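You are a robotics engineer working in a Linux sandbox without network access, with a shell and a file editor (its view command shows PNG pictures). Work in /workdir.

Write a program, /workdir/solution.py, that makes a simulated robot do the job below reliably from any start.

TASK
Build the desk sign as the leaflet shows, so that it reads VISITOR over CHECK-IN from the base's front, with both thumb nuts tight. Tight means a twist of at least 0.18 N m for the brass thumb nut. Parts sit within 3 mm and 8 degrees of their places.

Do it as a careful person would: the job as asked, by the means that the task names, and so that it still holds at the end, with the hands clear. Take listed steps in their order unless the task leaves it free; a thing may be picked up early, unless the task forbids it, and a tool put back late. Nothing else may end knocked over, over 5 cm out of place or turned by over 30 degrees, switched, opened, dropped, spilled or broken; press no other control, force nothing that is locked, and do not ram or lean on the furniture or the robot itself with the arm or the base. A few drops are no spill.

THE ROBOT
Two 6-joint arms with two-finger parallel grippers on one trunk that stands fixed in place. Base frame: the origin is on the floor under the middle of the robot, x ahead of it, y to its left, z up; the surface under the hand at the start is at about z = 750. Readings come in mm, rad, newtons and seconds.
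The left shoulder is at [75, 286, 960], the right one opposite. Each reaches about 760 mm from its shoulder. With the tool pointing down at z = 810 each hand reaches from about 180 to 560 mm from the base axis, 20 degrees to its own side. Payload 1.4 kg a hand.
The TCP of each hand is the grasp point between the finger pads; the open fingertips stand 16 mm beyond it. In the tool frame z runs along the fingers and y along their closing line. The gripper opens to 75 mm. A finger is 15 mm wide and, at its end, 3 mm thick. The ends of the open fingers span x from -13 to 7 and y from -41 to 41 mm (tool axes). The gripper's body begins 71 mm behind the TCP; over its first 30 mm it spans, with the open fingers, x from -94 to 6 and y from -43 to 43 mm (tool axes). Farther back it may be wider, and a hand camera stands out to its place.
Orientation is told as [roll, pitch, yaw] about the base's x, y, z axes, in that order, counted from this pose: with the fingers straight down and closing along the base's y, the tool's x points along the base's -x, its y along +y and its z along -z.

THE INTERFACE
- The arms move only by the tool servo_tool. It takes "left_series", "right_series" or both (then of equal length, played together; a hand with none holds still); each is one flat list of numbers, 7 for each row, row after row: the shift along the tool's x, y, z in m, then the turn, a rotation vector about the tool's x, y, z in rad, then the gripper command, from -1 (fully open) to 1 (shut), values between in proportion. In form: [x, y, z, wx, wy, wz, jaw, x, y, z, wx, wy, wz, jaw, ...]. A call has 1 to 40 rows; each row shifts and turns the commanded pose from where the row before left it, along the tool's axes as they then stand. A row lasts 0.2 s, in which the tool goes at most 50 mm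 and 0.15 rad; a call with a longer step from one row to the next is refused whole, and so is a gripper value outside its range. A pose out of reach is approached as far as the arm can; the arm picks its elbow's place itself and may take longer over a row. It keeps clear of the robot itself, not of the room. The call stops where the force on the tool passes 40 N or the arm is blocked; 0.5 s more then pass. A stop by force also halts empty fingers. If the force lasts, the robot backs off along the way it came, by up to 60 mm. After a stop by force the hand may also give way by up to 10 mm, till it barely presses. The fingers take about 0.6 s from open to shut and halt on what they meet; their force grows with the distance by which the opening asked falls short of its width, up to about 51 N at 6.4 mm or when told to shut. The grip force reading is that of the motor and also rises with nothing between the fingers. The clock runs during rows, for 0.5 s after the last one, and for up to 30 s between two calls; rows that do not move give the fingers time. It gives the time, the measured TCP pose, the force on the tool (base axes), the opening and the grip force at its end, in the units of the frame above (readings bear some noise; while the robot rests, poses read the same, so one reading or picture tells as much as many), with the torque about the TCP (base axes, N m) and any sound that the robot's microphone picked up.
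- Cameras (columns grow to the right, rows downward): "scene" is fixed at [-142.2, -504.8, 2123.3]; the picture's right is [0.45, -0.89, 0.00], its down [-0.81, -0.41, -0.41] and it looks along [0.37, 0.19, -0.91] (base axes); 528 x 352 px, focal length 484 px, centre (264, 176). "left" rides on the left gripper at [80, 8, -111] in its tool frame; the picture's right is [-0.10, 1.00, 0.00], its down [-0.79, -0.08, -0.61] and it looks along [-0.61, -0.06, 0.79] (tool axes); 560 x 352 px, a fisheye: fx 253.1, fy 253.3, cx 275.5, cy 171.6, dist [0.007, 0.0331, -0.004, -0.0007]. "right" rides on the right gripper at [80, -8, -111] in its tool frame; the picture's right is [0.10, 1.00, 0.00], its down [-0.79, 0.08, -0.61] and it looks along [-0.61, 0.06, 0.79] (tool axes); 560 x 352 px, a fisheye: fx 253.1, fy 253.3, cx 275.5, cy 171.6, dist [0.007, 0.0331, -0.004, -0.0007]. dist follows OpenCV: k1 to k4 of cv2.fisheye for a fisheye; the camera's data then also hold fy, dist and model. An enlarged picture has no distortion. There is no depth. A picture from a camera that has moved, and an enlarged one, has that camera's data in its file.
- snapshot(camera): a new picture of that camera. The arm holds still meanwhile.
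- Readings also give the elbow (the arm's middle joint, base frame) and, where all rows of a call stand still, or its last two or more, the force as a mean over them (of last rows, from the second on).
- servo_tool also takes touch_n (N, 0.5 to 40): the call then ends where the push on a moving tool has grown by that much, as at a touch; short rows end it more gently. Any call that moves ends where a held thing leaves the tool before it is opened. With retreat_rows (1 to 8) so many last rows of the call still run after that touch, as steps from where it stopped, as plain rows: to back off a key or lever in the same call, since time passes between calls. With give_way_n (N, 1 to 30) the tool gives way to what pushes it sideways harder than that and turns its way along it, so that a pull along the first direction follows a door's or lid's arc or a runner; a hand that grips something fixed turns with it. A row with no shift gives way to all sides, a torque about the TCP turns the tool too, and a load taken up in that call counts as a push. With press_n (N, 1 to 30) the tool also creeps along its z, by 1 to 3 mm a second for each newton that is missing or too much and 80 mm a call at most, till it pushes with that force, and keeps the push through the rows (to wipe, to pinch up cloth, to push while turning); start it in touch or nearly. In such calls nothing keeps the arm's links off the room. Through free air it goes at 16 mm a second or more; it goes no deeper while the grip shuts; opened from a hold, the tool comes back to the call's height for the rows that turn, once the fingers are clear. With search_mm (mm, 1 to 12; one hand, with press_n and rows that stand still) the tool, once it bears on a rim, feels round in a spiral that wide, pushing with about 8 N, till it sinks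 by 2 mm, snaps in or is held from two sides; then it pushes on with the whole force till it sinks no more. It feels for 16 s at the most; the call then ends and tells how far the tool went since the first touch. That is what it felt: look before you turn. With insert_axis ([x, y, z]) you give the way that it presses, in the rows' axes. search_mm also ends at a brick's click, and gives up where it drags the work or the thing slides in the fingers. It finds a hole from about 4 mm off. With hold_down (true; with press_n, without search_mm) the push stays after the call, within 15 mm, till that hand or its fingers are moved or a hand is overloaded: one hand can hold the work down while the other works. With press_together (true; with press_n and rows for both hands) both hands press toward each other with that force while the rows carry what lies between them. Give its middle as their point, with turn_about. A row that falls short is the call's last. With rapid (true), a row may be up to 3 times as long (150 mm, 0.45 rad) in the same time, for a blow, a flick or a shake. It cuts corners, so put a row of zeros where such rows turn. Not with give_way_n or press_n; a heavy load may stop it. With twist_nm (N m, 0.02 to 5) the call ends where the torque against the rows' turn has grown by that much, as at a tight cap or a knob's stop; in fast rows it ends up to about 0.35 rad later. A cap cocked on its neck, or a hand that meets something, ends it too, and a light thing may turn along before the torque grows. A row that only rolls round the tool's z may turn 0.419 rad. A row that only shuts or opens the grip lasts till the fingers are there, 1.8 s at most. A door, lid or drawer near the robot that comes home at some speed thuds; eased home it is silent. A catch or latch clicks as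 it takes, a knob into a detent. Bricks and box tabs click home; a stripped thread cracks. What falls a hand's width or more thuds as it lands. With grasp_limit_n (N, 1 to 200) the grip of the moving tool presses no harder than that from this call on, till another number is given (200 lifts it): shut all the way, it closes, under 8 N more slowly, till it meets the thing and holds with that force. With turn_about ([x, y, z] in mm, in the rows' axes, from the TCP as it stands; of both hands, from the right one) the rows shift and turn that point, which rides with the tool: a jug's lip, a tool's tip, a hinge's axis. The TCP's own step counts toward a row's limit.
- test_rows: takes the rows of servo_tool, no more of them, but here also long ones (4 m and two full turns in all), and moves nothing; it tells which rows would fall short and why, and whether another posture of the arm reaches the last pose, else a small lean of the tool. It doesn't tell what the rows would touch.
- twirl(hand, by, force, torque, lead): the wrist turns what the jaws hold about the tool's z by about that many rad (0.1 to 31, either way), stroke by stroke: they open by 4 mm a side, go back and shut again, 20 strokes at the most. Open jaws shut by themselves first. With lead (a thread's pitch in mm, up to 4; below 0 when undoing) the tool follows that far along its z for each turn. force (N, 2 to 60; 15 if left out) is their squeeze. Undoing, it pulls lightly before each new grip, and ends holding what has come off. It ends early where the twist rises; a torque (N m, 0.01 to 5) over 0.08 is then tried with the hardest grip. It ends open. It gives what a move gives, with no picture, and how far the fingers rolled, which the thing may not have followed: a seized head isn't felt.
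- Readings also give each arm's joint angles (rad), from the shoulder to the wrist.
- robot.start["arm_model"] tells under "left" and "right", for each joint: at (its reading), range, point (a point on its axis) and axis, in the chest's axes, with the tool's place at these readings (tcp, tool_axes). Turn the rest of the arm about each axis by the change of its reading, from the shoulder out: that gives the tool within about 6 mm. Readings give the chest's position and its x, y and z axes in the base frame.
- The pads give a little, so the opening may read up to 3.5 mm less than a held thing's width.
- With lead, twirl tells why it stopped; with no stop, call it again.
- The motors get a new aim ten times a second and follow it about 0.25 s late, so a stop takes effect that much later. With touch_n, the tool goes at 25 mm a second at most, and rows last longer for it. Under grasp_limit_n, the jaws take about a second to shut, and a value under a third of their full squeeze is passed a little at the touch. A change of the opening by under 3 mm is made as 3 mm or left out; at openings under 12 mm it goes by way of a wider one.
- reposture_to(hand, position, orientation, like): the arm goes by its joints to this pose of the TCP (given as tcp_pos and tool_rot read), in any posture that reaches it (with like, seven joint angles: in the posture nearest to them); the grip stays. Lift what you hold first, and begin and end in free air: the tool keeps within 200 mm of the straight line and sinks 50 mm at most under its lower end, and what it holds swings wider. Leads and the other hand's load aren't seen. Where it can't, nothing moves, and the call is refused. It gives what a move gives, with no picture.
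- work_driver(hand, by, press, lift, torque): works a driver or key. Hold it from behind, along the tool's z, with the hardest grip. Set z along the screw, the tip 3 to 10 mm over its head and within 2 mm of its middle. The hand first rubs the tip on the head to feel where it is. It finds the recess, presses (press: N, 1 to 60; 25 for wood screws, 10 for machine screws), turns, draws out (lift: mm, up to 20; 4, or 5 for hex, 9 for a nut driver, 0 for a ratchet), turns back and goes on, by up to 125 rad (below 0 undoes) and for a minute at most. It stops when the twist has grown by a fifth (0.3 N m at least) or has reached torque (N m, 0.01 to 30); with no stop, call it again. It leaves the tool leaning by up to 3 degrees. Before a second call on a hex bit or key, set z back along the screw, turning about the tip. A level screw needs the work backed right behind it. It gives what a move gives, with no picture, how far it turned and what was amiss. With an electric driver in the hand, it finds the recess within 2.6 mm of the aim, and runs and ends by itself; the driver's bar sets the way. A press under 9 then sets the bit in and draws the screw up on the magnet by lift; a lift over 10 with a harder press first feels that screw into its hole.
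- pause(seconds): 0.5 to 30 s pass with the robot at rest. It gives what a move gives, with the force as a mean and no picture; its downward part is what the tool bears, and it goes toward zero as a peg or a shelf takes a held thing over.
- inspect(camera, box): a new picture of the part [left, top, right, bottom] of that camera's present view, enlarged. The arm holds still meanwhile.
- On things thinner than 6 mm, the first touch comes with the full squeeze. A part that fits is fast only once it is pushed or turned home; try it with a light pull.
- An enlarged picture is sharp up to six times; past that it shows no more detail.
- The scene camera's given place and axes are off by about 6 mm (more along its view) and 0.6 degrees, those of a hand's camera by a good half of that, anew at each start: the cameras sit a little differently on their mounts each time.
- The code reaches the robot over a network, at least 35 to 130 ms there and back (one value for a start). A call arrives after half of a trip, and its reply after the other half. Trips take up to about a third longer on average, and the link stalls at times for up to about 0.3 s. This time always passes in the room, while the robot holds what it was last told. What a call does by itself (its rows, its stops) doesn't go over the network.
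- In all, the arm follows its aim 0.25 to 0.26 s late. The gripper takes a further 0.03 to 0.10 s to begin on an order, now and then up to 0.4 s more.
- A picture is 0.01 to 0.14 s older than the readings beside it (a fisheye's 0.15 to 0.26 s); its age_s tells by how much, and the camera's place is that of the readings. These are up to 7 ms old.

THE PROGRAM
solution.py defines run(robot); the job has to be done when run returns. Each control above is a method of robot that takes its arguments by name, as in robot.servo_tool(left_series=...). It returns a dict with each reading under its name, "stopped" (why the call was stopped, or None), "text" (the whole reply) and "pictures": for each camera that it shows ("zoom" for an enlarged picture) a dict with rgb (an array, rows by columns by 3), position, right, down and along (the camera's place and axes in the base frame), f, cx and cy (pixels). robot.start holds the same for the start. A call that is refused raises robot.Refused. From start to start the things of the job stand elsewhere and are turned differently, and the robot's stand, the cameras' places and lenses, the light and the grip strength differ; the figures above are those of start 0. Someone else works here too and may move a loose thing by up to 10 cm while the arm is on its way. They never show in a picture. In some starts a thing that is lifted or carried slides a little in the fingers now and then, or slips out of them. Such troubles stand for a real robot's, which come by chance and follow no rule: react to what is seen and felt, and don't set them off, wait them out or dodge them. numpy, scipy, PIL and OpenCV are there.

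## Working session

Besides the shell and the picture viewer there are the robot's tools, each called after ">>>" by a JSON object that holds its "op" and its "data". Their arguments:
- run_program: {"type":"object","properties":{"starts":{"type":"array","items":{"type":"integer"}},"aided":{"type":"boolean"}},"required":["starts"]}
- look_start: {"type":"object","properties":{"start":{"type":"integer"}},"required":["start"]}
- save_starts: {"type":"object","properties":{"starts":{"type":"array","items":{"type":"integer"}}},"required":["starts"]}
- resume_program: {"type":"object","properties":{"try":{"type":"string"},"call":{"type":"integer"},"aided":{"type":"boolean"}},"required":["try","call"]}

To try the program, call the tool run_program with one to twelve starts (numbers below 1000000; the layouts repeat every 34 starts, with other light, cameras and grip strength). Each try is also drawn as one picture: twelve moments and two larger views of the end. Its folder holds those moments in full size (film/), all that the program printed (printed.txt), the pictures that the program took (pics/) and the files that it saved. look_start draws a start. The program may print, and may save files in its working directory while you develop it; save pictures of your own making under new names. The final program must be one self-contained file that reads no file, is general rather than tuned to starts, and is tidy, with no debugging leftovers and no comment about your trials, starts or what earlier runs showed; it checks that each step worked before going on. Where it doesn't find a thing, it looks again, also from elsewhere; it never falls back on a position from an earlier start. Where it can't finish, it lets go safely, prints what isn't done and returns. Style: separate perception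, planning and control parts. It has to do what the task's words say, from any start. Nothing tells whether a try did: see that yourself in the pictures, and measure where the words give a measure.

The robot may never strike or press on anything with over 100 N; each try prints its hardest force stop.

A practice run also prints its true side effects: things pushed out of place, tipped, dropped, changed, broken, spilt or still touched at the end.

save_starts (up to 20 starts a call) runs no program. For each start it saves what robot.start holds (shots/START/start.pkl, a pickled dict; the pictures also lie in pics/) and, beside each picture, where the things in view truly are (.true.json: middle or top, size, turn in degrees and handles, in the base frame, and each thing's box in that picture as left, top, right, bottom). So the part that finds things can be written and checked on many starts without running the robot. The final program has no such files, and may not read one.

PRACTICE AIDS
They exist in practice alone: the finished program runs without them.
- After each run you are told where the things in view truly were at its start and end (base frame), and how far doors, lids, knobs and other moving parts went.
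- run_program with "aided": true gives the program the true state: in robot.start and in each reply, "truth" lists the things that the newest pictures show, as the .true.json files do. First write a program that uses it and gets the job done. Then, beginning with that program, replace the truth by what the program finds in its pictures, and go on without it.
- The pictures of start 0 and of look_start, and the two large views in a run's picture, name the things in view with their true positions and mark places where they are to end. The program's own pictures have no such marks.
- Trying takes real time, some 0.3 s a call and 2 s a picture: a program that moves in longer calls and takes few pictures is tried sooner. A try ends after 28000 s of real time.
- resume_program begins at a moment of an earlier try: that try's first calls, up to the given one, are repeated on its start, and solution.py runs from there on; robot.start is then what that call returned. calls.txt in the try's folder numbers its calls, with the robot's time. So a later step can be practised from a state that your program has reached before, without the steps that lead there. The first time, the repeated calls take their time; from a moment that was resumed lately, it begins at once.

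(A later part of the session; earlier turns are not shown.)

```bash
cd /workdir && cat src/60_scene.py src/80_hand.py
```

```text
# ======================================================================================
# Perception: the scene
# ======================================================================================

PART_COUNTS = {Tile: len(LOWER_ROW + UPPER_ROW), Nut: 2, Rail: 2}
ON_SPOT = np.r_[1e-5, 1e-5, 1 * DEG, 3.0, 3.0, 1.0]


class Scene:
    """What is on the desk: the base, other things that stay, loose parts and built-in parts."""

    def __init__(self, surveys):
        """Fit the arms and all things to the pictures of both arms, the leading arm's first."""
        fingers, bases = zip(*(calibrate_arm(arm, pictures) for arm, pictures in surveys.items()))
        if None in bases:
            raise Trouble("the base is not seen")
        self.base, self.loose, self.built = bases[0], [], []
        for arm, base in zip(surveys, bases):
            arm.carry(self.base.pose @ inverse(base.pose))
        pictures = sum(surveys.values(), [])
        for picture in pictures:
            picture.update()
        self.trays = find_trays(pictures)
        self.fixtures = [*self.trays, *filter(None, [find_leaflet(pictures, self.base)])]
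        self.loose += find_rails(pictures, self.base)
        self.loose += find_loose(Tile, pictures, self.things())
        fitted = [self.base, *self.loose]
        for reach in (3, 2):
            sightings = sight_all(pictures, fitted, reach, self.fixtures)
            adjust([*fingers, *sightings], {thing: resting(thing) for thing in fitted}, list(surveys))
        self.loose += find_loose(Nut, pictures, self.things())
        for tile in self.all_loose(Tile):
            guess_face(tile, pictures, self.things(tile))
        self.stand = Stand(np.eye(4))
        refine(self.stand, pictures, [], (20, 10, 5, 3), ON_LEVEL, 1500)
        self.extent = ConvexHull(np.concatenate(
            [thing.corners for thing in [self.base, *self.trays, *self.loose]])[:, :2]).equations
        self.fixtures += [self.stand, *map(self._cradle_under, self.all_loose(Rail))]

    def _cradle_under(self, rail):
        yaw = np.arctan(np.tan(heading(rail.pose[:3, 0])))
        return Cradle(frame(rot_z(yaw), (*rail.place[:2], DESK)) @ shift(-31 if rail.slotted else 31, 0, 0))

    def things(self, *without):
        return [t for t in [self.base, *self.fixtures, *self.loose, *self.built] if t not in without]

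    def all_loose(self, kind):
        return [thing for thing in self.loose if isinstance(thing, kind)]

    def lacks(self, kind):
        return sum(isinstance(thing, kind) for thing in self.things()) < PART_COUNTS[kind]

    def in_the_way(self):
        """The loose things that lie where the sign is being built."""
        room = Solid.box((-36, -HALF_LENGTH - 2, BASE_TOP - 2), (36, HALF_LENGTH + 2, POST_TIP))
        return [t for t in self.loose if room.distance(transform(inverse(self.base.pose), t.corners)).min() < 0]

    def on_posts(self, thing):
        """Whether a post passes through a thing."""
        axes = np.array([(*post, height) for post in Base.posts for height in np.arange(BASE_TOP, POST_TIP + 1, 2)])
        return not isinstance(thing, Tile) and thing.distance(transform(self.base.pose, axes)).min() < 0

    def neighbours(self, thing):
        """The loose tiles and nuts near a thing, the nearest first."""
        near = [t for t in self.loose if t is not thing and not isinstance(t, Rail) and thing.distance(t.place) < 110]
        return sorted(near, key=lambda other: thing.distance(other.place))

    def forget(self, thing):
        self.loose = [t for t in self.loose if t is not thing]
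        self.built = [t for t in self.built if t is not thing]

    def loosen(self, thing):
        self.forget(thing)
        self.loose.append(thing)

    def build_in(self, thing, pose):
        self.forget(thing)
        self.built.append(thing)
        thing.pose = pose

    def gone(self, pictures, views):
        """The loose things whose colour is missing where they should be."""
        def is_gone(thing):
            core = transform(thing.pose, thing.core)
            count, share = poll(pictures, thing.colour, core, 400.0, self.things(thing))
            return count.mean() >= 0.8 * views and share[count > 0].mean() < 0.55

        return [thing for thing in self.loose if is_gone(thing)]

    def update(self, pictures):
        """Forget what is gone, and find what is lacking."""
        for thing in self.gone(pictures, 2):
            self.forget(thing)
        for slotted in {True, False} - {thing.slotted for thing in self.things() if isinstance(thing, Rail)}:
            self.loose += (find_on_posts(Rail(None, slotted), pictures, self.base, self.things())
                           or [rail for rail in find_rails(pictures, self.base) if rail.slotted == slotted])
        heights = LOW_SPOTS + HIGH_SPOTS * bool(self.built)
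        for tile in find_loose(Tile, pictures, self.things(), least=0.45, wobble=UNSURE, heights=heights):
            guess_face(tile, pictures, self.things())
            self.loose.append(tile)
        if self.lacks(Nut):
            self.loose += find_on_posts(Nut(None), pictures, self.base, self.things())
            self.loose += find_loose(Nut, pictures, self.things(), least=0.45, wobble=UNSURE, heights=heights)

    def find_sign(self, pictures):
        """Find the base anew; what is built on it goes along."""
        sign = [self.base, *self.built]
        places = [inverse(self.base.pose) @ thing.pose for thing in sign]

        def move_to(pose):
            for thing, place in zip(sign, places):
                thing.pose = pose @ place

        def fit_from(pose):
            for reach in (14, 8, 4, 2):
                move_to(pose)
                fit, pose = refine(self.base, pictures, self.built, [reach], ON_LEVEL, 650), self.base.pose
            return fit, pose

        starts = [base.pose for base in (self.base, find_base(pictures)) if base is not None]
        move_to(max(map(fit_from, starts), key=lambda result: result[0])[1])

    def confirm(self, thing, pictures):
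        """Whether close pictures show a loose thing about where it was; if so, correct its place."""
        seen, spread = copy.copy(thing), np.r_[LEVEL[:5], 0.5] * (1, 1, 0.2, 0.3, 0.3, 1)
        fit = refine(seen, pictures, self.things(thing), (7, 4, 2), spread, wobble=UNSURE)
        turn, move = np.linalg.norm(difference(thing.pose, seen.pose).reshape(2, 3), axis=1)
        if fit < 0.5 or turn > 12 * DEG or move > 10:
            return False
        thing.pose = seen.pose
        return True

    def as_seen(self, thing, picture, *without):
        """A copy of a fixed thing, placed as it lies for the camera that took this picture."""
        seen = copy.copy(thing)
        if refine(seen, [picture], self.things(thing, *without), (4, 2, 1), ON_SPOT) < 0.3:
            raise Trouble("the sign is not seen where it should be", self.base)
        return seen

    def expected(self, thing, host, picture):
        """The pose that a built-in part should have for the camera that took this picture."""
        return self.as_seen(host, picture).pose @ inverse(host.pose) @ thing.pose

    def sits(self, tile, host, picture):
        """Whether a built-in tile shows its letter at the right place; None if it can't be seen."""
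        offset = letter_offset(tile.letter, self.expected(tile, host, picture), picture, self.things(tile))
        return None if offset is None else bool(np.all(np.abs(offset) <= (2.5, 5.0)))

    def rise(self, thing, point, host, picture):
        """How far a point of a built-in part is seen over its place; inf if the part isn't there."""
        seen = copy.copy(thing)
        seen.pose = expected = self.expected(thing, host, picture)
        lever = max(np.linalg.norm(point), 60.0)
        spread = np.r_[2.0 / lever, 1 * DEG, 0.5 / lever, 0.5, 2.0, 3.0]
        fit = refine(seen, [picture], self.things(thing), (6, 3, 1.5), spread)
        return (transform(seen.pose, point) - transform(expected, point))[2] if fit > 0.4 else np.inf


def find_in_hand(thing, grip, picture, others):
    """Where a held thing is in the tool's frame. It may have slid along the pads; the farther,
    the better that has to explain the picture."""
    def fit_from(slide, reaches, scale):
        thing.pose = picture.tool @ twist_frame(slide) @ grip
        turn, aside = thing.slack
        spread = np.r_[turn, scale * DEG, turn, scale, aside, scale]
        fit = refine(thing, [picture], others, reaches, spread_along(picture.tool, spread))
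        change = difference(picture.tool @ grip, thing.pose)
        turned, moved = np.linalg.norm(change[:3]) / DEG, np.linalg.norm(change[3:])
        return fit - thing.steadiness * (turned + moved) - 0.025 * scale, fit, thing.pose

    found = [fit_from(np.zeros(6), (3, 2, 1), 1.0)]
    if found[0][1] < 0.7:
        found += [fit_from(np.array([0, turn * DEG, 0, x, 0, z]), (6, 3, 2, 1), 3.0)
                  for turn in (0, -15, 15) for x, z in ((0, 0), (-6, 0), (6, 0), (0, -6), (0, 6), (0, 12))]
    _, fit, thing.pose = max(found, key=lambda result: result[0])
    if fit < 0.35:
        raise Trouble(f"{thing.name} is not seen in the hand")
    return inverse(picture.tool) @ thing.pose


# ======================================================================================
# Control: one hand
# ======================================================================================

HALF_BAND = np.array([0.004, 0.015, 0.015, 0.010, 0.012, 0.011])
STIFFNESS = np.array([80.0, 80.0, 80.0, 10.0, 10.0, 10.0]) * 1000
ROW_SHIFT, ROW_TURN, MAX_ROWS, FAST = 45.0, 0.14, 40, 60.0


class Hand:
    """Moves one arm. Its joints stop short of their command by a friction band, so each
    command is sent that far beyond its goal; the bands are learned on the way."""

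    def __init__(self, robot, side):
        self.robot, self.side = robot, side
        self.reading = robot.start
        read = self.read_pose()
        self.arm = Arm(side, inverse(read) @ camera_pose(robot.start["pictures"][side]))
        self.command = self.joints
        self.band, self.anchored, self.strain = HALF_BAND.copy(), np.zeros(6), 0.0
        self.jaw, self.white = -1.0, np.zeros(3, np.float32)
        self.lens = Picture(robot.start["pictures"][side], self.arm, self.command, self.gap, self.white)
        self.held, self.grip, self.width = None, None, 0.0

    def read_pose(self):
        axes = Rotation.from_euler("xyz", self.reading[self.side + "_tool_rot"]).as_matrix()
        return frame(axes @ FINGERS_DOWN, self.reading[self.side + "_tcp_pos"])

    @property
    def joints(self):
        return self.arm.backward(self.read_pose())

    @property
    def preload(self):
        return preload_of(self.command, self.joints)

    @property
    def tool(self):
        return self.arm.true_tool(self.joints, self.preload)

    @property
    def gap(self):
        return self.reading[self.side + "_finger_gap"]

    @property
    def twist(self):
        """The torque against a clockwise turn about the vertical, with the joints' friction."""
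        return self.reading[self.side + "_moment"][2]

    @property
    def grasp(self):
        return Grasp(inverse(self.grip), self.width, 0.0)

    @property
    def holds(self):
        return self.held is not None and self.width - 4 < self.gap < self.width + 2.5

    def look(self):
        data = self.robot.snapshot(camera=self.side)["pictures"][self.side]
        return Picture(data, self.arm, self.command, self.gap, self.white)

    def zoom(self, points, least=60.0):
        """An enlarged picture that holds these points."""
        pixels = self.lens.seen_from(self.joints).project(points)
        size = np.array(self.lens.rgb.shape[1::-1])
        half = np.clip(np.ptp(pixels, axis=0).max() / 2 + 8, least / 2, size[1] / 2)
        middle = np.clip((pixels.min(0) + pixels.max(0)) / 2, half, size - half)
        box = np.r_[middle - half, middle + half].round().tolist()
        data = self.robot.inspect(camera=self.side, box=box)["pictures"]["zoom"]
        return Picture(data, self.arm, self.command, self.gap, self.white)

    def send(self, commands, rest=1, **options):
        """Play one row for each joint command, and some rows that stand still."""
        poses = [self.arm.forward(joints) for joints in [self.command, *commands]]
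        steps = [inverse(a) @ b for a, b in zip(poses, poses[1:])] + [np.eye(4)] * rest
        rows = np.array([[*(step[:3, 3] / 1000), *rotation_vector(step), self.jaw] for step in steps])
        for first in range(0, len(rows), MAX_ROWS):
            series = {self.side + "_series": rows[first:first + MAX_ROWS].ravel().tolist()}
            try:
                self.reading = self.robot.servo_tool(**series, **options)
                stopped = self.reading["stopped"] or ("short" in self.reading["text"] and "it fell short")
            except self.robot.Refused as refusal:
                stopped = refusal
            if stopped:
                self.command, self.anchored, self.strain = self.joints, np.zeros(6), 0.0
                raise Trouble(f"the {self.side} arm stopped: {stopped}")
        self.command = commands[-1] if len(commands) else self.command

    def _rows_to(self, start, end, pace):
        """Commands from one to another in steps that a row can make."""
        for count in itertools.count(1):
            commands = np.linspace(start, end, count + 1)
            poses = [self.arm.forward(joints) for joints in commands]
            steps = np.array([difference(a, b) for a, b in zip(poses, poses[1:])])
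            turn, move = np.linalg.norm(steps.reshape(-1, 2, 3), axis=2).max(0)
            if turn < ROW_TURN and move < ROW_SHIFT and (np.abs(end - start) * LEVERS).max() < pace * count:
                return list(commands[1:])

    def follow(self, postures, pace=FAST, dwell=1, strains=None, least=0.2):
        """Go through these postures, in a straight line of the joints from each to the next.

        With strains, the commands lie that much farther still, to push on something. In free
        air the joints come to rest a band short of the command; that tells where the command
        is, and how wide the bands are."""
        commands, here, free = [self.command], self.joints, strains is None
        lead, run = self.command - here - self.strain, np.zeros(6)
        for posture, strain in zip(postures, [0.0] * len(postures) if free else strains):
            step = posture - here
            moving = np.abs(step) * LEVERS > np.where(step * lead >= self.band * np.abs(step) / 2, 0, least)
            posture = np.where(moving, posture, here)
            turned = np.where(moving, np.sign(step) * self.band, lead)
            if np.abs(turned - lead).max() > 0.004:
                commands += self._rows_to(commands[-1], here + turned + self.strain, FAST)
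            commands += self._rows_to(commands[-1], posture + turned + strain, pace)
            commands += commands[-1:] * dwell
            run = np.where(moving & (run * step < 0), 0, run) + posture - here
            here, lead, self.strain = posture, turned, strain
        before = self.joints
        self.send(commands[1:], (4 if pace > FAST / 2 else 2) - dwell)
        if free:
            way = np.sign(lead)
            slid = (np.abs(run) > 0.015) | ((self.joints - before) * way * LEVERS > 0.4)
            short = (self.command - self.joints) * way - self.band
            self.band = self.band + 0.15 * np.clip(short, -0.01, 0.01) * (self.anchored == -way)
            self.anchored = np.where(slid, way, 0)
            stuck = np.clip(self.command - self.joints, -self.band, self.band)
            self.command = self.joints + np.where(slid, way * self.band, stuck)

    def posture_for(self, tool):
        """The joints for a true pose, with the backlash of the way there."""
        joints = self.arm.joints_for(tool, self.preload, 0.0)
        if joints is None:
            raise Trouble("a pose is out of reach")
        moving = np.abs(joints - self.joints) > 0.001
        preload = np.where(moving, np.sign(joints - self.joints), self.preload)
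        better = self.arm.joints_for(tool, preload, 0.0)
        return joints if better is None else better

    def line(self, *goals, pace=15.0):
        """Go through true poses in straight lines."""
        postures = []
        for start, goal in zip([self.tool, *goals], goals):
            twist = difference(start, goal)
            count = int(max(np.linalg.norm(twist[3:]) / 14, np.linalg.norm(twist[:3]) / 0.1)) + 1
            postures += [self.posture_for(nudged(start, twist * (k + 1) / count)) for k in range(count)]
        self.follow(postures, pace, dwell=0)

    def push(self, stages, point, pace=4.0):
        """Go through true poses while a point of the tool pushes with a force; stages are
        pairs of a pose and a force."""
        postures = [self.posture_for(tool) for tool, _ in stages]
        strains = [self.arm.point_rates(joints, point) @ force / STIFFNESS
                   for joints, (_, force) in zip(postures, stages)]
        self.follow(postures, pace, dwell=0, strains=strains, least=0.7)

    def trim(self, goal, within=1.0, tries=3):
        """Bring the tool to a true pose near by; gives the error left."""
        for attempt in range(tries + 1):
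            twist = difference(self.tool, goal)
            error = max(np.linalg.norm(twist[3:]), 60 * np.linalg.norm(twist[:3]))
            if error < within or attempt == tries:
                return error
            posture = self.posture_for(goal)
            miss = np.abs(posture - self.joints) * LEVERS
            self.follow([np.where(miss > min(0.5 * within, 0.5 * miss.max()), posture, self.joints)], dwell=0)

    def relax(self):
        """Take the push out of the joints."""
        self.send(self._rows_to(self.command, self.joints, FAST), rest=0)
        self.anchored, self.strain = np.zeros(6), 0.0

    def anchor(self):
        """Move every joint a little, upward, to learn where its command is."""
        self.follow([self.joints - 0.03 * np.r_[np.sign(self.joints[0]), 1, 1, np.sign(self.joints[3:])]])

    def aim_gap(self, gap):
        """The fingers go to this gap during the next move."""
        self.jaw = float(np.clip(1 - 2 * gap / MAX_GAP, -1, 1))

    def open(self, gap):
        self.aim_gap(gap)
        self.send([], rest=2)

    def shut(self, squeeze=200):
        self.aim_gap(0)
        self.send([], rest=2, grasp_limit_n=squeeze)

    def take(self, thing, grasp):
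        """Shut on a thing; the pads centre it and turn it square to themselves."""
        self.shut()
        self.held, self.width = thing, grasp.width
        off = inverse(self.tool) @ thing.pose @ grasp.entry
        self.grip = twist_frame(np.r_[rotation_vector(off), off[:3, 3]] * (0, 1, 0, 1, 0, 1)) @ inverse(grasp.tool)
        if not self.holds:
            raise Trouble(f"{thing.name} is not between the fingers")
        thing.pinched = np.abs(grasp.tool[:3, 1]).argmax()

    def measure(self, others, *points):
        """Take a picture of the held thing, and of these points, and correct the grip by it;
        other things may hide a part of it."""
        thing = self.held
        if not self.holds:
            raise Trouble(f"{thing.name} is no longer between the fingers")
        thing.pose = self.tool @ self.grip
        picture = self.look() if isinstance(thing, Rail) else self.zoom(np.concatenate([thing.corners, *points]), 130)
        self.grip = find_in_hand(thing, self.grip, picture, others)
        return picture

    def release(self):
        """Open gently and draw the fingers back."""
        self.relax()
        if self.jaw == 1:
            self.open(self.gap + 18)
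        if self.held is not None:
            self.held.pinched = None
        self.held = None
        self.withdraw()

    def lift(self):
        self.line(raised(self.tool, leeway(self.arm, self.tool, raised, (*LIFTS, 10))))

    def withdraw(self):
        """Go back along the fingers, or else upward, as far as the arm can."""
        tool = self.tool
        for move, distances in ((backed, APPROACHES), (raised, LIFTS), (backed, (20, 10))):
            if distance := leeway(self.arm, tool, move, distances):
                return self.line(move(tool, distance), pace=20)
```

```bash
cd /workdir && cat src/85_skills.py src/90_worker.py
```

```text
# ======================================================================================
# Control: fitting the parts
# ======================================================================================

NO_FORCE = np.zeros(3)


class Seating:
    """Puts the held tile into a slot. Its leading corner goes in where there is room, is
    pushed into the slot's corner, and stays there while the tile is raised upright."""

    HIGH, OVER = (4.0, 7.0, 50.0), (3.2, 4.0)

    def __init__(self, hand, host, index, scene):
        self.hand, self.host, self.scene = hand, host, scene
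        self.tries = {Slot(host, index, side): 0 for side in (-1, 1)}
        self.choose_side()

    def choose_side(self):
        """Lean to the side that has failed less often, or else to the handier one."""
        obstacles = Obstacles(self.scene.things(self.hand.held))
        costs = {slot: slot.cost(self.hand.arm, self.hand.grasp, obstacles, 0.0) + 50 * count
                 for slot, count in self.tries.items()}
        self.slot = min(costs, key=costs.get)
        if np.isinf(costs[self.slot]):
            raise Trouble("the tile has turned in the fingers")

    def tool(self, place, lean=1.0, swing=0.0):
        return self.slot.leaning(place, lean, swing) @ inverse(self.hand.grip)

    def felt(self):
        return self.slot.place_of(self.hand.tool @ self.hand.grip)

    def push(self, *stages, pace=4.0):
        """Stages are the force toward the corner, the leading corner's place, lean and swing."""
        self.hand.push([(self.tool(*pose), -self.slot.direction(force)) for force, *pose in stages],
                       transform(self.hand.grip, self.slot.lead), pace)

    def measure(self):
        around = transform(self.host.pose, self.slot.rim + box_corners((-24, -60, 0), (24, 16, 0)))
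        picture = self.hand.measure([self.scene.base], around)
        self.slot.host = self.scene.as_seen(self.host, picture)
        return picture

    def touch_down(self):
        """Set the tile on the rim. A picture tells least along its line of sight, so the tile
        is taken to be where, on that line, it touches."""
        self.hand.line(self.tool((*self.OVER, 12)), pace=10)
        self.hand.line(self.tool((*self.OVER, 3)), pace=4)
        self.hand.trim(self.tool((*self.OVER, 3)), 1.8, 1)
        self.push((NO_FORCE, (*self.OVER, -4.5), 1.0), pace=3)
        eye, pose = self.measure().eye, self.hand.held.pose
        poses = [shift(*step * unit(transform(pose, self.slot.lead) - eye)) @ pose
                 for step in np.arange(-5, 5, 0.1)]
        places = np.array([self.slot.place_of(pose) for pose in poses])
        depths = ((SLOT_SIZE - places[:, :2]) * np.tan([TILT_ACROSS, TILT_ALONG])).min(1)
        touching = places[:, 2] < -depths * np.all(places[:, :2] > 0, axis=1)
        if touching.any() and not touching[0]:
            self.hand.grip = inverse(self.hand.tool) @ poses[touching.argmax()]

    def slide_in(self):
        """Whether the tile goes down to the slot's floor."""
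        if np.abs(self.felt() - (*self.OVER, -2)).max() > 7:
            return False
        corner = (0.4, 0.2, min(self.felt()[2], -1.8) - 0.3)
        self.push(((3, 3, 4), corner, 1.0))
        if np.any(self.felt()[:2] > (1.6, 1.4)):
            self.push(((4.5, 4.5, 3), corner, 1.0))
        if np.any(self.felt()[:2] < (-3.5, -4.5)):
            return False
        self.push(((2.3, 2.3, 4), (0.7, 0.3, -4.5), 0.8), ((1.7, 1.7, 5.5), (0.5, 0.3, -6), 0.55),
                  ((1.5, 1.5, 7), (0.3, 0.2, -7), 0.3), pace=5)
        if self.felt()[2] > -5.5:
            self.push(*(((0, 0.5, 6), (0.6, 0.3, -7), 0.3, swing * DEG) for swing in (3, -3, 0)), pace=2.5)
        if self.felt()[2] > -4.5:
            return False
        self.push(((0, 0, 5), (0.5, 0.5, -7), 0.0), pace=6)
        return self.felt()[2] < -5.5

    def run(self):
        for _ in range(4):
            self.measure()
            side = self.slot.side
            self.choose_side()
            if self.slot.side != side:
                self.hand.line(self.tool(self.HIGH))
                self.measure()
            self.touch_down()
            if self.slide_in():
                return
            self.tries[self.slot] += 1
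            self.hand.relax()
            self.hand.line(raised(self.hand.tool, 18), pace=6)
            self.hand.line(self.tool(self.HIGH))
        raise Trouble("the tile doesn't go into its slot")


class Mounting:
    """Puts the held rail over the posts: at each step of theirs first the hole near the hand,
    then the far one, which is swung to and fro until it drops."""

    def __init__(self, hand, scene):
        self.hand, self.scene, self.base = hand, scene, scene.base

    def tool(self, near, far, offset=(0, 0), swing=0.0):
        """The tool's pose with the holes at these heights."""
        axes = rot_z(swing / (2 * POST_Y)) @ rot_x((far - near) / (2 * POST_Y))
        hole = frame(axes, (offset[0], offset[1] - POST_Y, near))
        return self.base.pose @ hole @ shift(0, POST_Y, 0) @ inverse(self.hand.grip)

    def beside(self, height):
        return self.tool(POST_TIP + height, POST_TIP + height + 2, (-30, 0))

    def felt(self):
        """The heights of the near hole and of the far one."""
        holes = np.c_[Base.posts, (0, 0)]
        return transform(inverse(self.base.pose) @ self.hand.tool @ self.hand.grip, holes)[:, 2]

    def push(self, tools, force=NO_FORCE):
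        self.hand.push([(tool, force) for tool in tools], transform(self.hand.grip, (0, -60, 0)), 3)

    def pass_step(self, level):
        """Whether both holes go over the step of the posts that ends at this height."""
        self.hand.line(self.tool(level + 5, level + 12), pace=8)
        self.hand.trim(self.tool(level + 5, level + 12))
        self.push([self.tool(level - 5, level + 7)])
        for radius in (1.5, 3.0):
            if self.felt()[0] > level - 2.5:
                self.push([self.tool(level - 5, level + 7, offset) for offset in [*circle(radius, 0, 8), (0, 0)]])
        if self.felt()[0] > level - 2.5:
            return False
        self.push([self.tool(level - 6, level - 9)])
        for width in (9, 18):
            self.push([self.tool(level - 6, level - 9, swing=swing) for swing in (width, -width, 0)])
            if self.felt()[1] < level - 4:
                return True
        return False

    def lift_off(self):
        """Level the rail and draw it off the posts."""
        self.hand.relax()
        level = self.felt().max()
        self.hand.line(self.tool(level, level), self.tool(POST_TIP + 12, POST_TIP + 14), pace=6)

    def run(self):
        seat = self.hand.held.seat
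        for _ in range(3):
            self.hand.line(self.beside(10))
            self.base = self.scene.as_seen(self.scene.base, self.hand.measure([]))
            if all(self.pass_step(top) for _, top in POST_STEPS[::-1] if top > seat):
                self.hand.line(self.tool(seat + 1, seat + 1), pace=6)
                self.push([self.tool(seat - 1, seat - 1)], -2 * UP)
                if np.all(self.felt() - seat < (2.5, 5)):
                    return
            self.lift_off()
        raise Trouble("the rail doesn't go over the posts")


class AtPost:
    """Work at the tip of one post."""

    def __init__(self, hand, post, scene):
        self.hand, self.post, self.scene = hand, post, scene
        self.tip = transform(scene.base.pose, (*post, POST_TIP))

    @property
    def shank(self):
        return self.tip + box_corners((-9, -9, -85), (9, 9, 0))

    def find_tip(self, picture):
        self.tip = transform(self.scene.as_seen(self.scene.base, picture).pose, (*self.post, POST_TIP))


class Threading(AtPost):
    """Puts the held thumb nut on a post and gives it its first turn."""

    @property
    def yaws(self):
        if not np.isfinite(nut_cost(self.hand.arm, self.hand.grasp, self.tip)):
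            raise Trouble("the nut has turned in the fingers")
        return starting_yaws(self.hand.arm, self.tip, self.hand.grasp.tool)

    def tool(self, height, yaw):
        """The tool's pose with the nut's collar that high over the post's tip."""
        return frame(rot_z(yaw), self.tip + (height - NUT_COLLAR[1]) * UP) @ inverse(self.hand.grip)

    def felt(self):
        """The nut's collar from the post's tip."""
        return transform(self.hand.tool @ self.hand.grip, NUT_COLLAR[1] * UP) - self.tip

    def push(self, height, yaws, force, pace):
        self.hand.push([(self.tool(height, yaw), -force * UP) for yaw in yaws], self.hand.grip[:3, 3], pace)

    def run(self):
        hand = self.hand
        for _ in range(4):
            hand.line(self.tool(NUT_HOVER, self.yaws[0]))
            self.find_tip(hand.measure([], self.shank))
            yaws = self.yaws
            hand.line(self.tool(3, yaws[0]), pace=4)
            hand.trim(self.tool(3, yaws[0]), 0.7, 4)
            self.push(-6, yaws[:1], 0, 3)
            self.push(-9, yaws[:1], 2, 3)
            self.push(self.felt()[2] - 0.5, yaws, 3, FAST)
            if self.felt()[2] < -3 and np.linalg.norm(self.felt()[:2]) < 5:
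                return
            hand.relax()
            hand.line(self.tool(3, yaws[-1]), pace=4)
            hand.follow([hand.posture_for(self.tool(3, yaw)) for yaw in yaws[::-1]], dwell=0)
        raise Trouble("the nut doesn't go on its post")


class Screwing(AtPost):
    """Screws a started thumb nut down, stroke by stroke, and tightens it."""

    OPEN, LIGHT_SQUEEZE, WHOLE_WAY = 50.0, 14.0, 9 * 2 * np.pi
    SEATING_TWIST, TIGHT_TWIST, FULL_TWIST, TIGHTENING_LEAD = 0.08, 0.24, 0.3, 3.4 * DEG

    def __init__(self, hand, post, scene, nut):
        super().__init__(hand, post, scene)
        self.nut, self.hold = nut, turning_tool(hand.arm, self.tip)
        self.yaws = stroke_yaws(hand.arm, self.tip, self.hold, TURNING_HEIGHTS)
        self.friction = []

    def tool(self, yaw):
        return frame(rot_z(yaw), self.tip + (NUT_SEAT - POST_TIP) * UP) @ self.hold

    def above(self):
        """A pose over the nut from which the fingers can come down around it."""
        for yaw in self.yaws:
            if distance := leeway(self.hand.arm, self.tool(yaw), backed, APPROACHES[1:]):
                return backed(self.tool(yaw), distance)
        raise Trouble("the nut is out of reach")

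    @property
    def yaw(self):
        middle = self.yaws.mean()
        return middle + heading(rot_z(-middle) @ -self.hand.tool[:3, 0])

    def regrip(self, yaw, squeeze):
        """Let the nut go, turn to a yaw and grip it there."""
        hand = self.hand
        hand.relax()
        hand.open(self.OPEN)
        yaws = np.linspace(self.yaw, yaw, int(abs(yaw - self.yaw) / (8 * DEG)) + 2)
        hand.follow([hand.posture_for(self.tool(yaw)) for yaw in yaws], dwell=0)
        hand.shut(squeeze)
        if abs(hand.gap - 2 * NUT_HEAD[0]) > 4:
            raise Trouble("the nut is not on its post", self.nut)

    def turn(self, yaws):
        self.hand.push([(self.tool(yaw), -UP) for yaw in yaws], np.zeros(3), FAST)

    def run_down(self):
        """One stroke with a grip that slips at a light twist; whether the nut met the rail."""
        self.regrip(self.yaws[0], self.LIGHT_SQUEEZE)
        for part in np.array_split(self.yaws[1:], 3):
            self.turn(part)
            if len(self.friction) >= 3 and self.hand.twist > np.median(self.friction) + self.SEATING_TWIST:
                return True
            self.friction.append(self.hand.twist)
        return False

    def tighten(self):
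        """Turn on with the full grip; whether the nut has borne a twist that makes it tight. The
        wrist's command leads the nut by a fixed angle, which bounds the twist."""
        self.regrip(self.yaws[len(self.yaws) // 4], 200)
        twists = [0.0] * 4
        while np.mean(twists[-4:]) < self.FULL_TWIST and len(twists) < 50 and self.yaw > self.yaws[-2]:
            self.turn([self.yaw - self.TIGHTENING_LEAD])
            twists.append(self.hand.twist - np.median(self.friction))
        return np.mean(twists[-4:]) > self.TIGHT_TWIST

    def run(self):
        self.find_tip(self.hand.zoom(self.shank))
        self.hand.line(self.tool(self.yaw), pace=8)
        strokes = int(self.WHOLE_WAY / np.ptp(self.yaws))
        for stroke in range(2 * strokes):
            if (self.run_down() or stroke >= strokes) and self.tighten():
                return
        raise Trouble("the nut doesn't get tight")


# ======================================================================================
# Control: both hands at the desk
# ======================================================================================

class Worker:
    """Looks around and moves things. One hand works at a time; the other is parked."""

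    def __init__(self, robot):
        self.hands = {side: Hand(robot, side) for side in ("right", "left")}
        self.arms = [hand.arm for hand in self.hands.values()]
        self.active, self.scene, self.lookouts = self.hands["right"], None, {}
        self.doubtful, self.stuck_with, self.surveys = [], None, 0

    def park(self, hand):
        self._go(hand, read_posture(hand.arm, PARKED[hand.side]))

    def _go(self, hand, posture):
        points, route = gripper_points(round(max(hand.gap, (1 - hand.jaw) / 2 * MAX_GAP))), [posture]
        if hand.held is not None:
            points = np.r_[points, load_points(hand.held, hand.grip)]
        if self.scene is not None:
            route = plan_route(hand.arm, hand.joints, posture, points, Obstacles(self.scene.things(hand.held)))
        if route is None:
            raise Trouble(f"the {hand.side} arm finds no way")
        hand.follow(route, 0.6 * FAST if isinstance(hand.held, Rail) else FAST)

    def travel(self, hand, posture):
        if hand is not self.active:
            self.park(self.active)
            self.active = hand
        self._go(hand, posture)

    def reach(self, hand, tool):
        self.travel(hand, hand.posture_for(tool))

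    def survey(self):
        """Pictures of the whole desk, by arm."""
        pictures = {hand.arm: [] for hand in self.hands.values()}
        for hand in (self.hands["left"], self.hands["right"]):
            hand.aim_gap(MAX_GAP)
            for posture in survey_postures(hand.arm, self.surveys):
                self.travel(hand, posture)
                pictures[hand.arm].append(hand.look())
        self.surveys += 1
        return pictures

    def get_bearings(self):
        """Find all things, and with their help the arms' errors."""
        surveys = self.survey()
        for hand in self.hands.values():
            hand.arm.assume(Arm.TYPICAL)
            hand.white = balance_white(surveys[hand.arm])
            for picture in surveys[hand.arm]:
                picture.white = hand.white
                picture.update()
        self.scene = Scene(surveys)
        for hand in self.hands.values():
            hand.lens.update()
            self.lookouts[hand] = Lookouts(hand.arm, hand.lens, self.scene.base)

    def look_at(self, targets):
        """Go where most of the targets can be seen; gives the hand and the targets in view."""
        def choice(hand):
            score, posture, shown = self.lookouts[hand].choose(targets, self.scene, hand.joints)
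            return score - 2 * (hand is not self.active), hand, posture, shown

        if not targets:
            return self.active, []
        _, hand, posture, shown = max(map(choice, self.hands.values()), key=lambda found: found[0])
        if shown:
            hand.aim_gap(MAX_GAP)
            self.travel(hand, posture)
        return hand, shown

    def look_around(self, thing, place, count, size=None):
        """Pictures of a place from several sides; with a size, enlarged ones of that much."""
        pictures = []
        for _ in range(count):
            hand, shown = self.look_at([spot_target(thing, place, 6.0, [p.eye for p in pictures])])
            if shown:
                pictures.append(hand.zoom(place + box_corners([-size] * 3, [size] * 3)) if size else hand.look())
        return pictures

    def search(self, kind, place=None):
        """Look for lacking things of a kind around a place, and then everywhere."""
        if place is not None and kind is not Rail:
            self.scene.update(self.look_around(None, np.r_[place[:2], DESK + 30], 5))
        if self.scene.lacks(kind):
            self.scene.update(sum(self.survey().values(), []))

    def study(self, thing):
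        """Find out from close pictures how a tile or nut lies."""
        pictures = self.look_around(thing, thing.place, 3, thing.radius + 6)
        fit, found = fit_at(type(thing), pictures, thing.place, self.scene.things(thing), wobble=UNSURE)
        if fit < 0.5:
            raise Trouble(f"{thing.name} can't be made out", thing)
        thing.pose = found.pose_like(thing.pose)

    def read_letters(self, tiles):
        """Read the letters of these tiles, as far as their faces can be seen."""
        used = {tile: [] for tile in tiles}
        while True:
            hand, shown = self.look_at([face_target(tile, eyes) for tile, eyes in used.items()
                                        if tile.letter is None and len(eyes) < 4])
            if not shown:
                return
            for tile, *_ in shown:
                picture = hand.zoom(tile.corners)
                used[tile].append(picture.eye)
                letter, upside_down = read_face(tile, picture, self.scene.things(tile))
                if letter == "" or (letter and upside_down):
                    tile.pose = tile.pose @ HALF_TURNS[letter == ""]
                tile.letter = letter or None

    def pick(self, hand, thing, grasp):
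        """Take a thing up, after making sure that it is still there."""
        def hover():
            tool = thing.pose @ grasp.entry
            hand.aim_gap(grasp.gap)
            self.reach(hand, backed(tool, leeway(hand.arm, tool, backed, APPROACHES)))

        hover()
        self.doubtful.append(thing)
        if not self.scene.confirm(thing, [hand.zoom(thing.corners, 90) if isinstance(thing, Nut) else hand.look()]):
            if not self.scene.confirm(thing, self.look_around(thing, thing.place, 2, thing.radius + 6)):
                raise Trouble(f"{thing.name} is not where it was")
            hover()
        tool = thing.pose @ grasp.entry
        hand.line(backed(tool, 30), tool)
        hand.trim(tool, 1.2)
        hand.take(thing, grasp)
        if self.scene.on_posts(thing):
            Mounting(hand, self.scene).lift_off()
        else:
            hand.lift()

    def set_down(self, hand, plan, stage=None):
        """Leave the held thing on the desk."""
        thing = hand.held
        for _ in range(3):
            stage = stage or plan.stage_for(hand.arm, hand.grasp)
            tool = stage.release @ hand.grasp.tool
            self.reach(hand, raised(tool, leeway(hand.arm, tool, raised, LIFTS) or LIFTS[0]))
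            hand.measure([self.scene.stand])
            tool = stage.release @ hand.grasp.tool
            if np.isfinite(grasp_cost(hand.arm, tool, hand.grasp, plan.obstacles, 0.0)):
                break
            stage = None
        else:
            raise Trouble(f"{thing.name} can't be set down")
        hand.line(raised(tool, 4), pace=10)
        hand.trim(raised(tool, 4), 1.5, 1)
        hand.push([(raised(tool, -2), NO_FORCE)], hand.grip[:3, 3], 3)
        thing.pose = stage.rest
        hand.release()
        self.trust(thing)

    def lay_down(self, hand):
        """Leave the held thing on the bare desk, however it then comes to lie."""
        thing, grasp = hand.held, hand.grasp
        points = np.r_[gripper_points(grasp.gap), load_points(thing, hand.grip)]
        obstacles = Obstacles(self.scene.things(thing))
        axes = grasp.tool[:3, :3] if isinstance(thing, Rail) else FINGERS_DOWN
        for (_, spot), yaw in itertools.product(free_spots(self.scene, thing, ()), np.arange(0, 360, 30) * DEG):
            tool = frame(rot_z(yaw) @ axes, spot)
            tool = raised(tool, DESK + 8 - transform(tool, points)[:, 2].min())
            if obstacles.clearance(transform(tool, points)) > 7 and grasp_cost(hand.arm, tool, grasp, obstacles) < np.inf:
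                self.reach(hand, raised(tool, leeway(hand.arm, tool, raised, LIFTS)))
                hand.line(raised(tool, -7), pace=4)
                thing.pose = hand.tool @ hand.grip
                return hand.release()
        raise Trouble(f"there is no place for {thing.name}")

    def trust(self, thing):
        """A thing that was handled is where it is thought to be."""
        self.doubtful = [other for other in self.doubtful if other is not thing]

    def handle(self, thing, goal=None, direct=True, shunned=()):
        """Take a thing up, and leave it at a stage unless the grasp suits the goal. Gives
        whether it could be taken at all."""
        if isinstance(thing, Nut) or (isinstance(thing, Tile) and not settled(thing.pose)[1]):
            self.study(thing)
        plan = Transfer(self.scene, thing, self.arms, goal, shunned)
        found = plan.first_hold(direct)
        if found is None:
            return False
        arm, grasp, alias, stage = found
        hand, thing.pose = self.hands[arm.side], thing.pose @ alias
        self.pick(hand, thing, grasp)
        if stage is not None:
            self.set_down(hand, plan, stage)
        return True

    def advance(self, thing, goal=None, direct=True):
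        """Handle a thing, or else a neighbour that hinders the hand."""
        if not (self.handle(thing, goal, direct)
                or any(self.handle(other, shunned=[thing]) for other in self.scene.neighbours(thing))):
            raise Trouble(f"there is no way to take {thing.name}", thing)

    def fetch(self, thing, goal):
        """Get a thing into a grasp that suits a goal; gives the hand that holds it."""
        for other in self.scene.in_the_way():
            if other is not thing and not self.scene.on_posts(other):
                self.advance(other)
        for _ in range(6):
            self.advance(thing, goal)
            if self.active.held is thing:
                return self.active
        raise Trouble(f"{thing.name} doesn't get into a suitable grasp", thing)

    def free_hand(self):
        """After a trouble: put down what is still held, unless it is on the posts, where it can
        stay, and get the hand clear."""
        hand, thing = self.active, self.active.held
        if thing is not None:
            thing.pose = hand.tool @ hand.grip
        if not hand.holds or self.scene.on_posts(thing):
            hand.release()
            hand.anchor()
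        elif self.stuck_with is thing:
            self.lay_down(hand)
        else:
            self.stuck_with = thing
            hand.relax()
            hand.lift()
            hand.anchor()
            self.set_down(hand, Transfer(self.scene, thing, []))
        self.stuck_with = None

    def recover(self):
        """Get the hand clear and find again what may have moved."""
        self.free_hand()
        while self.doubtful:
            thing = self.doubtful[-1]
            if thing is self.scene.base:
                self.scene.find_sign(sum(self.survey().values(), []))
            else:
                self.scene.forget(thing)
                self.search(type(thing), thing.place)
            self.trust(thing)
```

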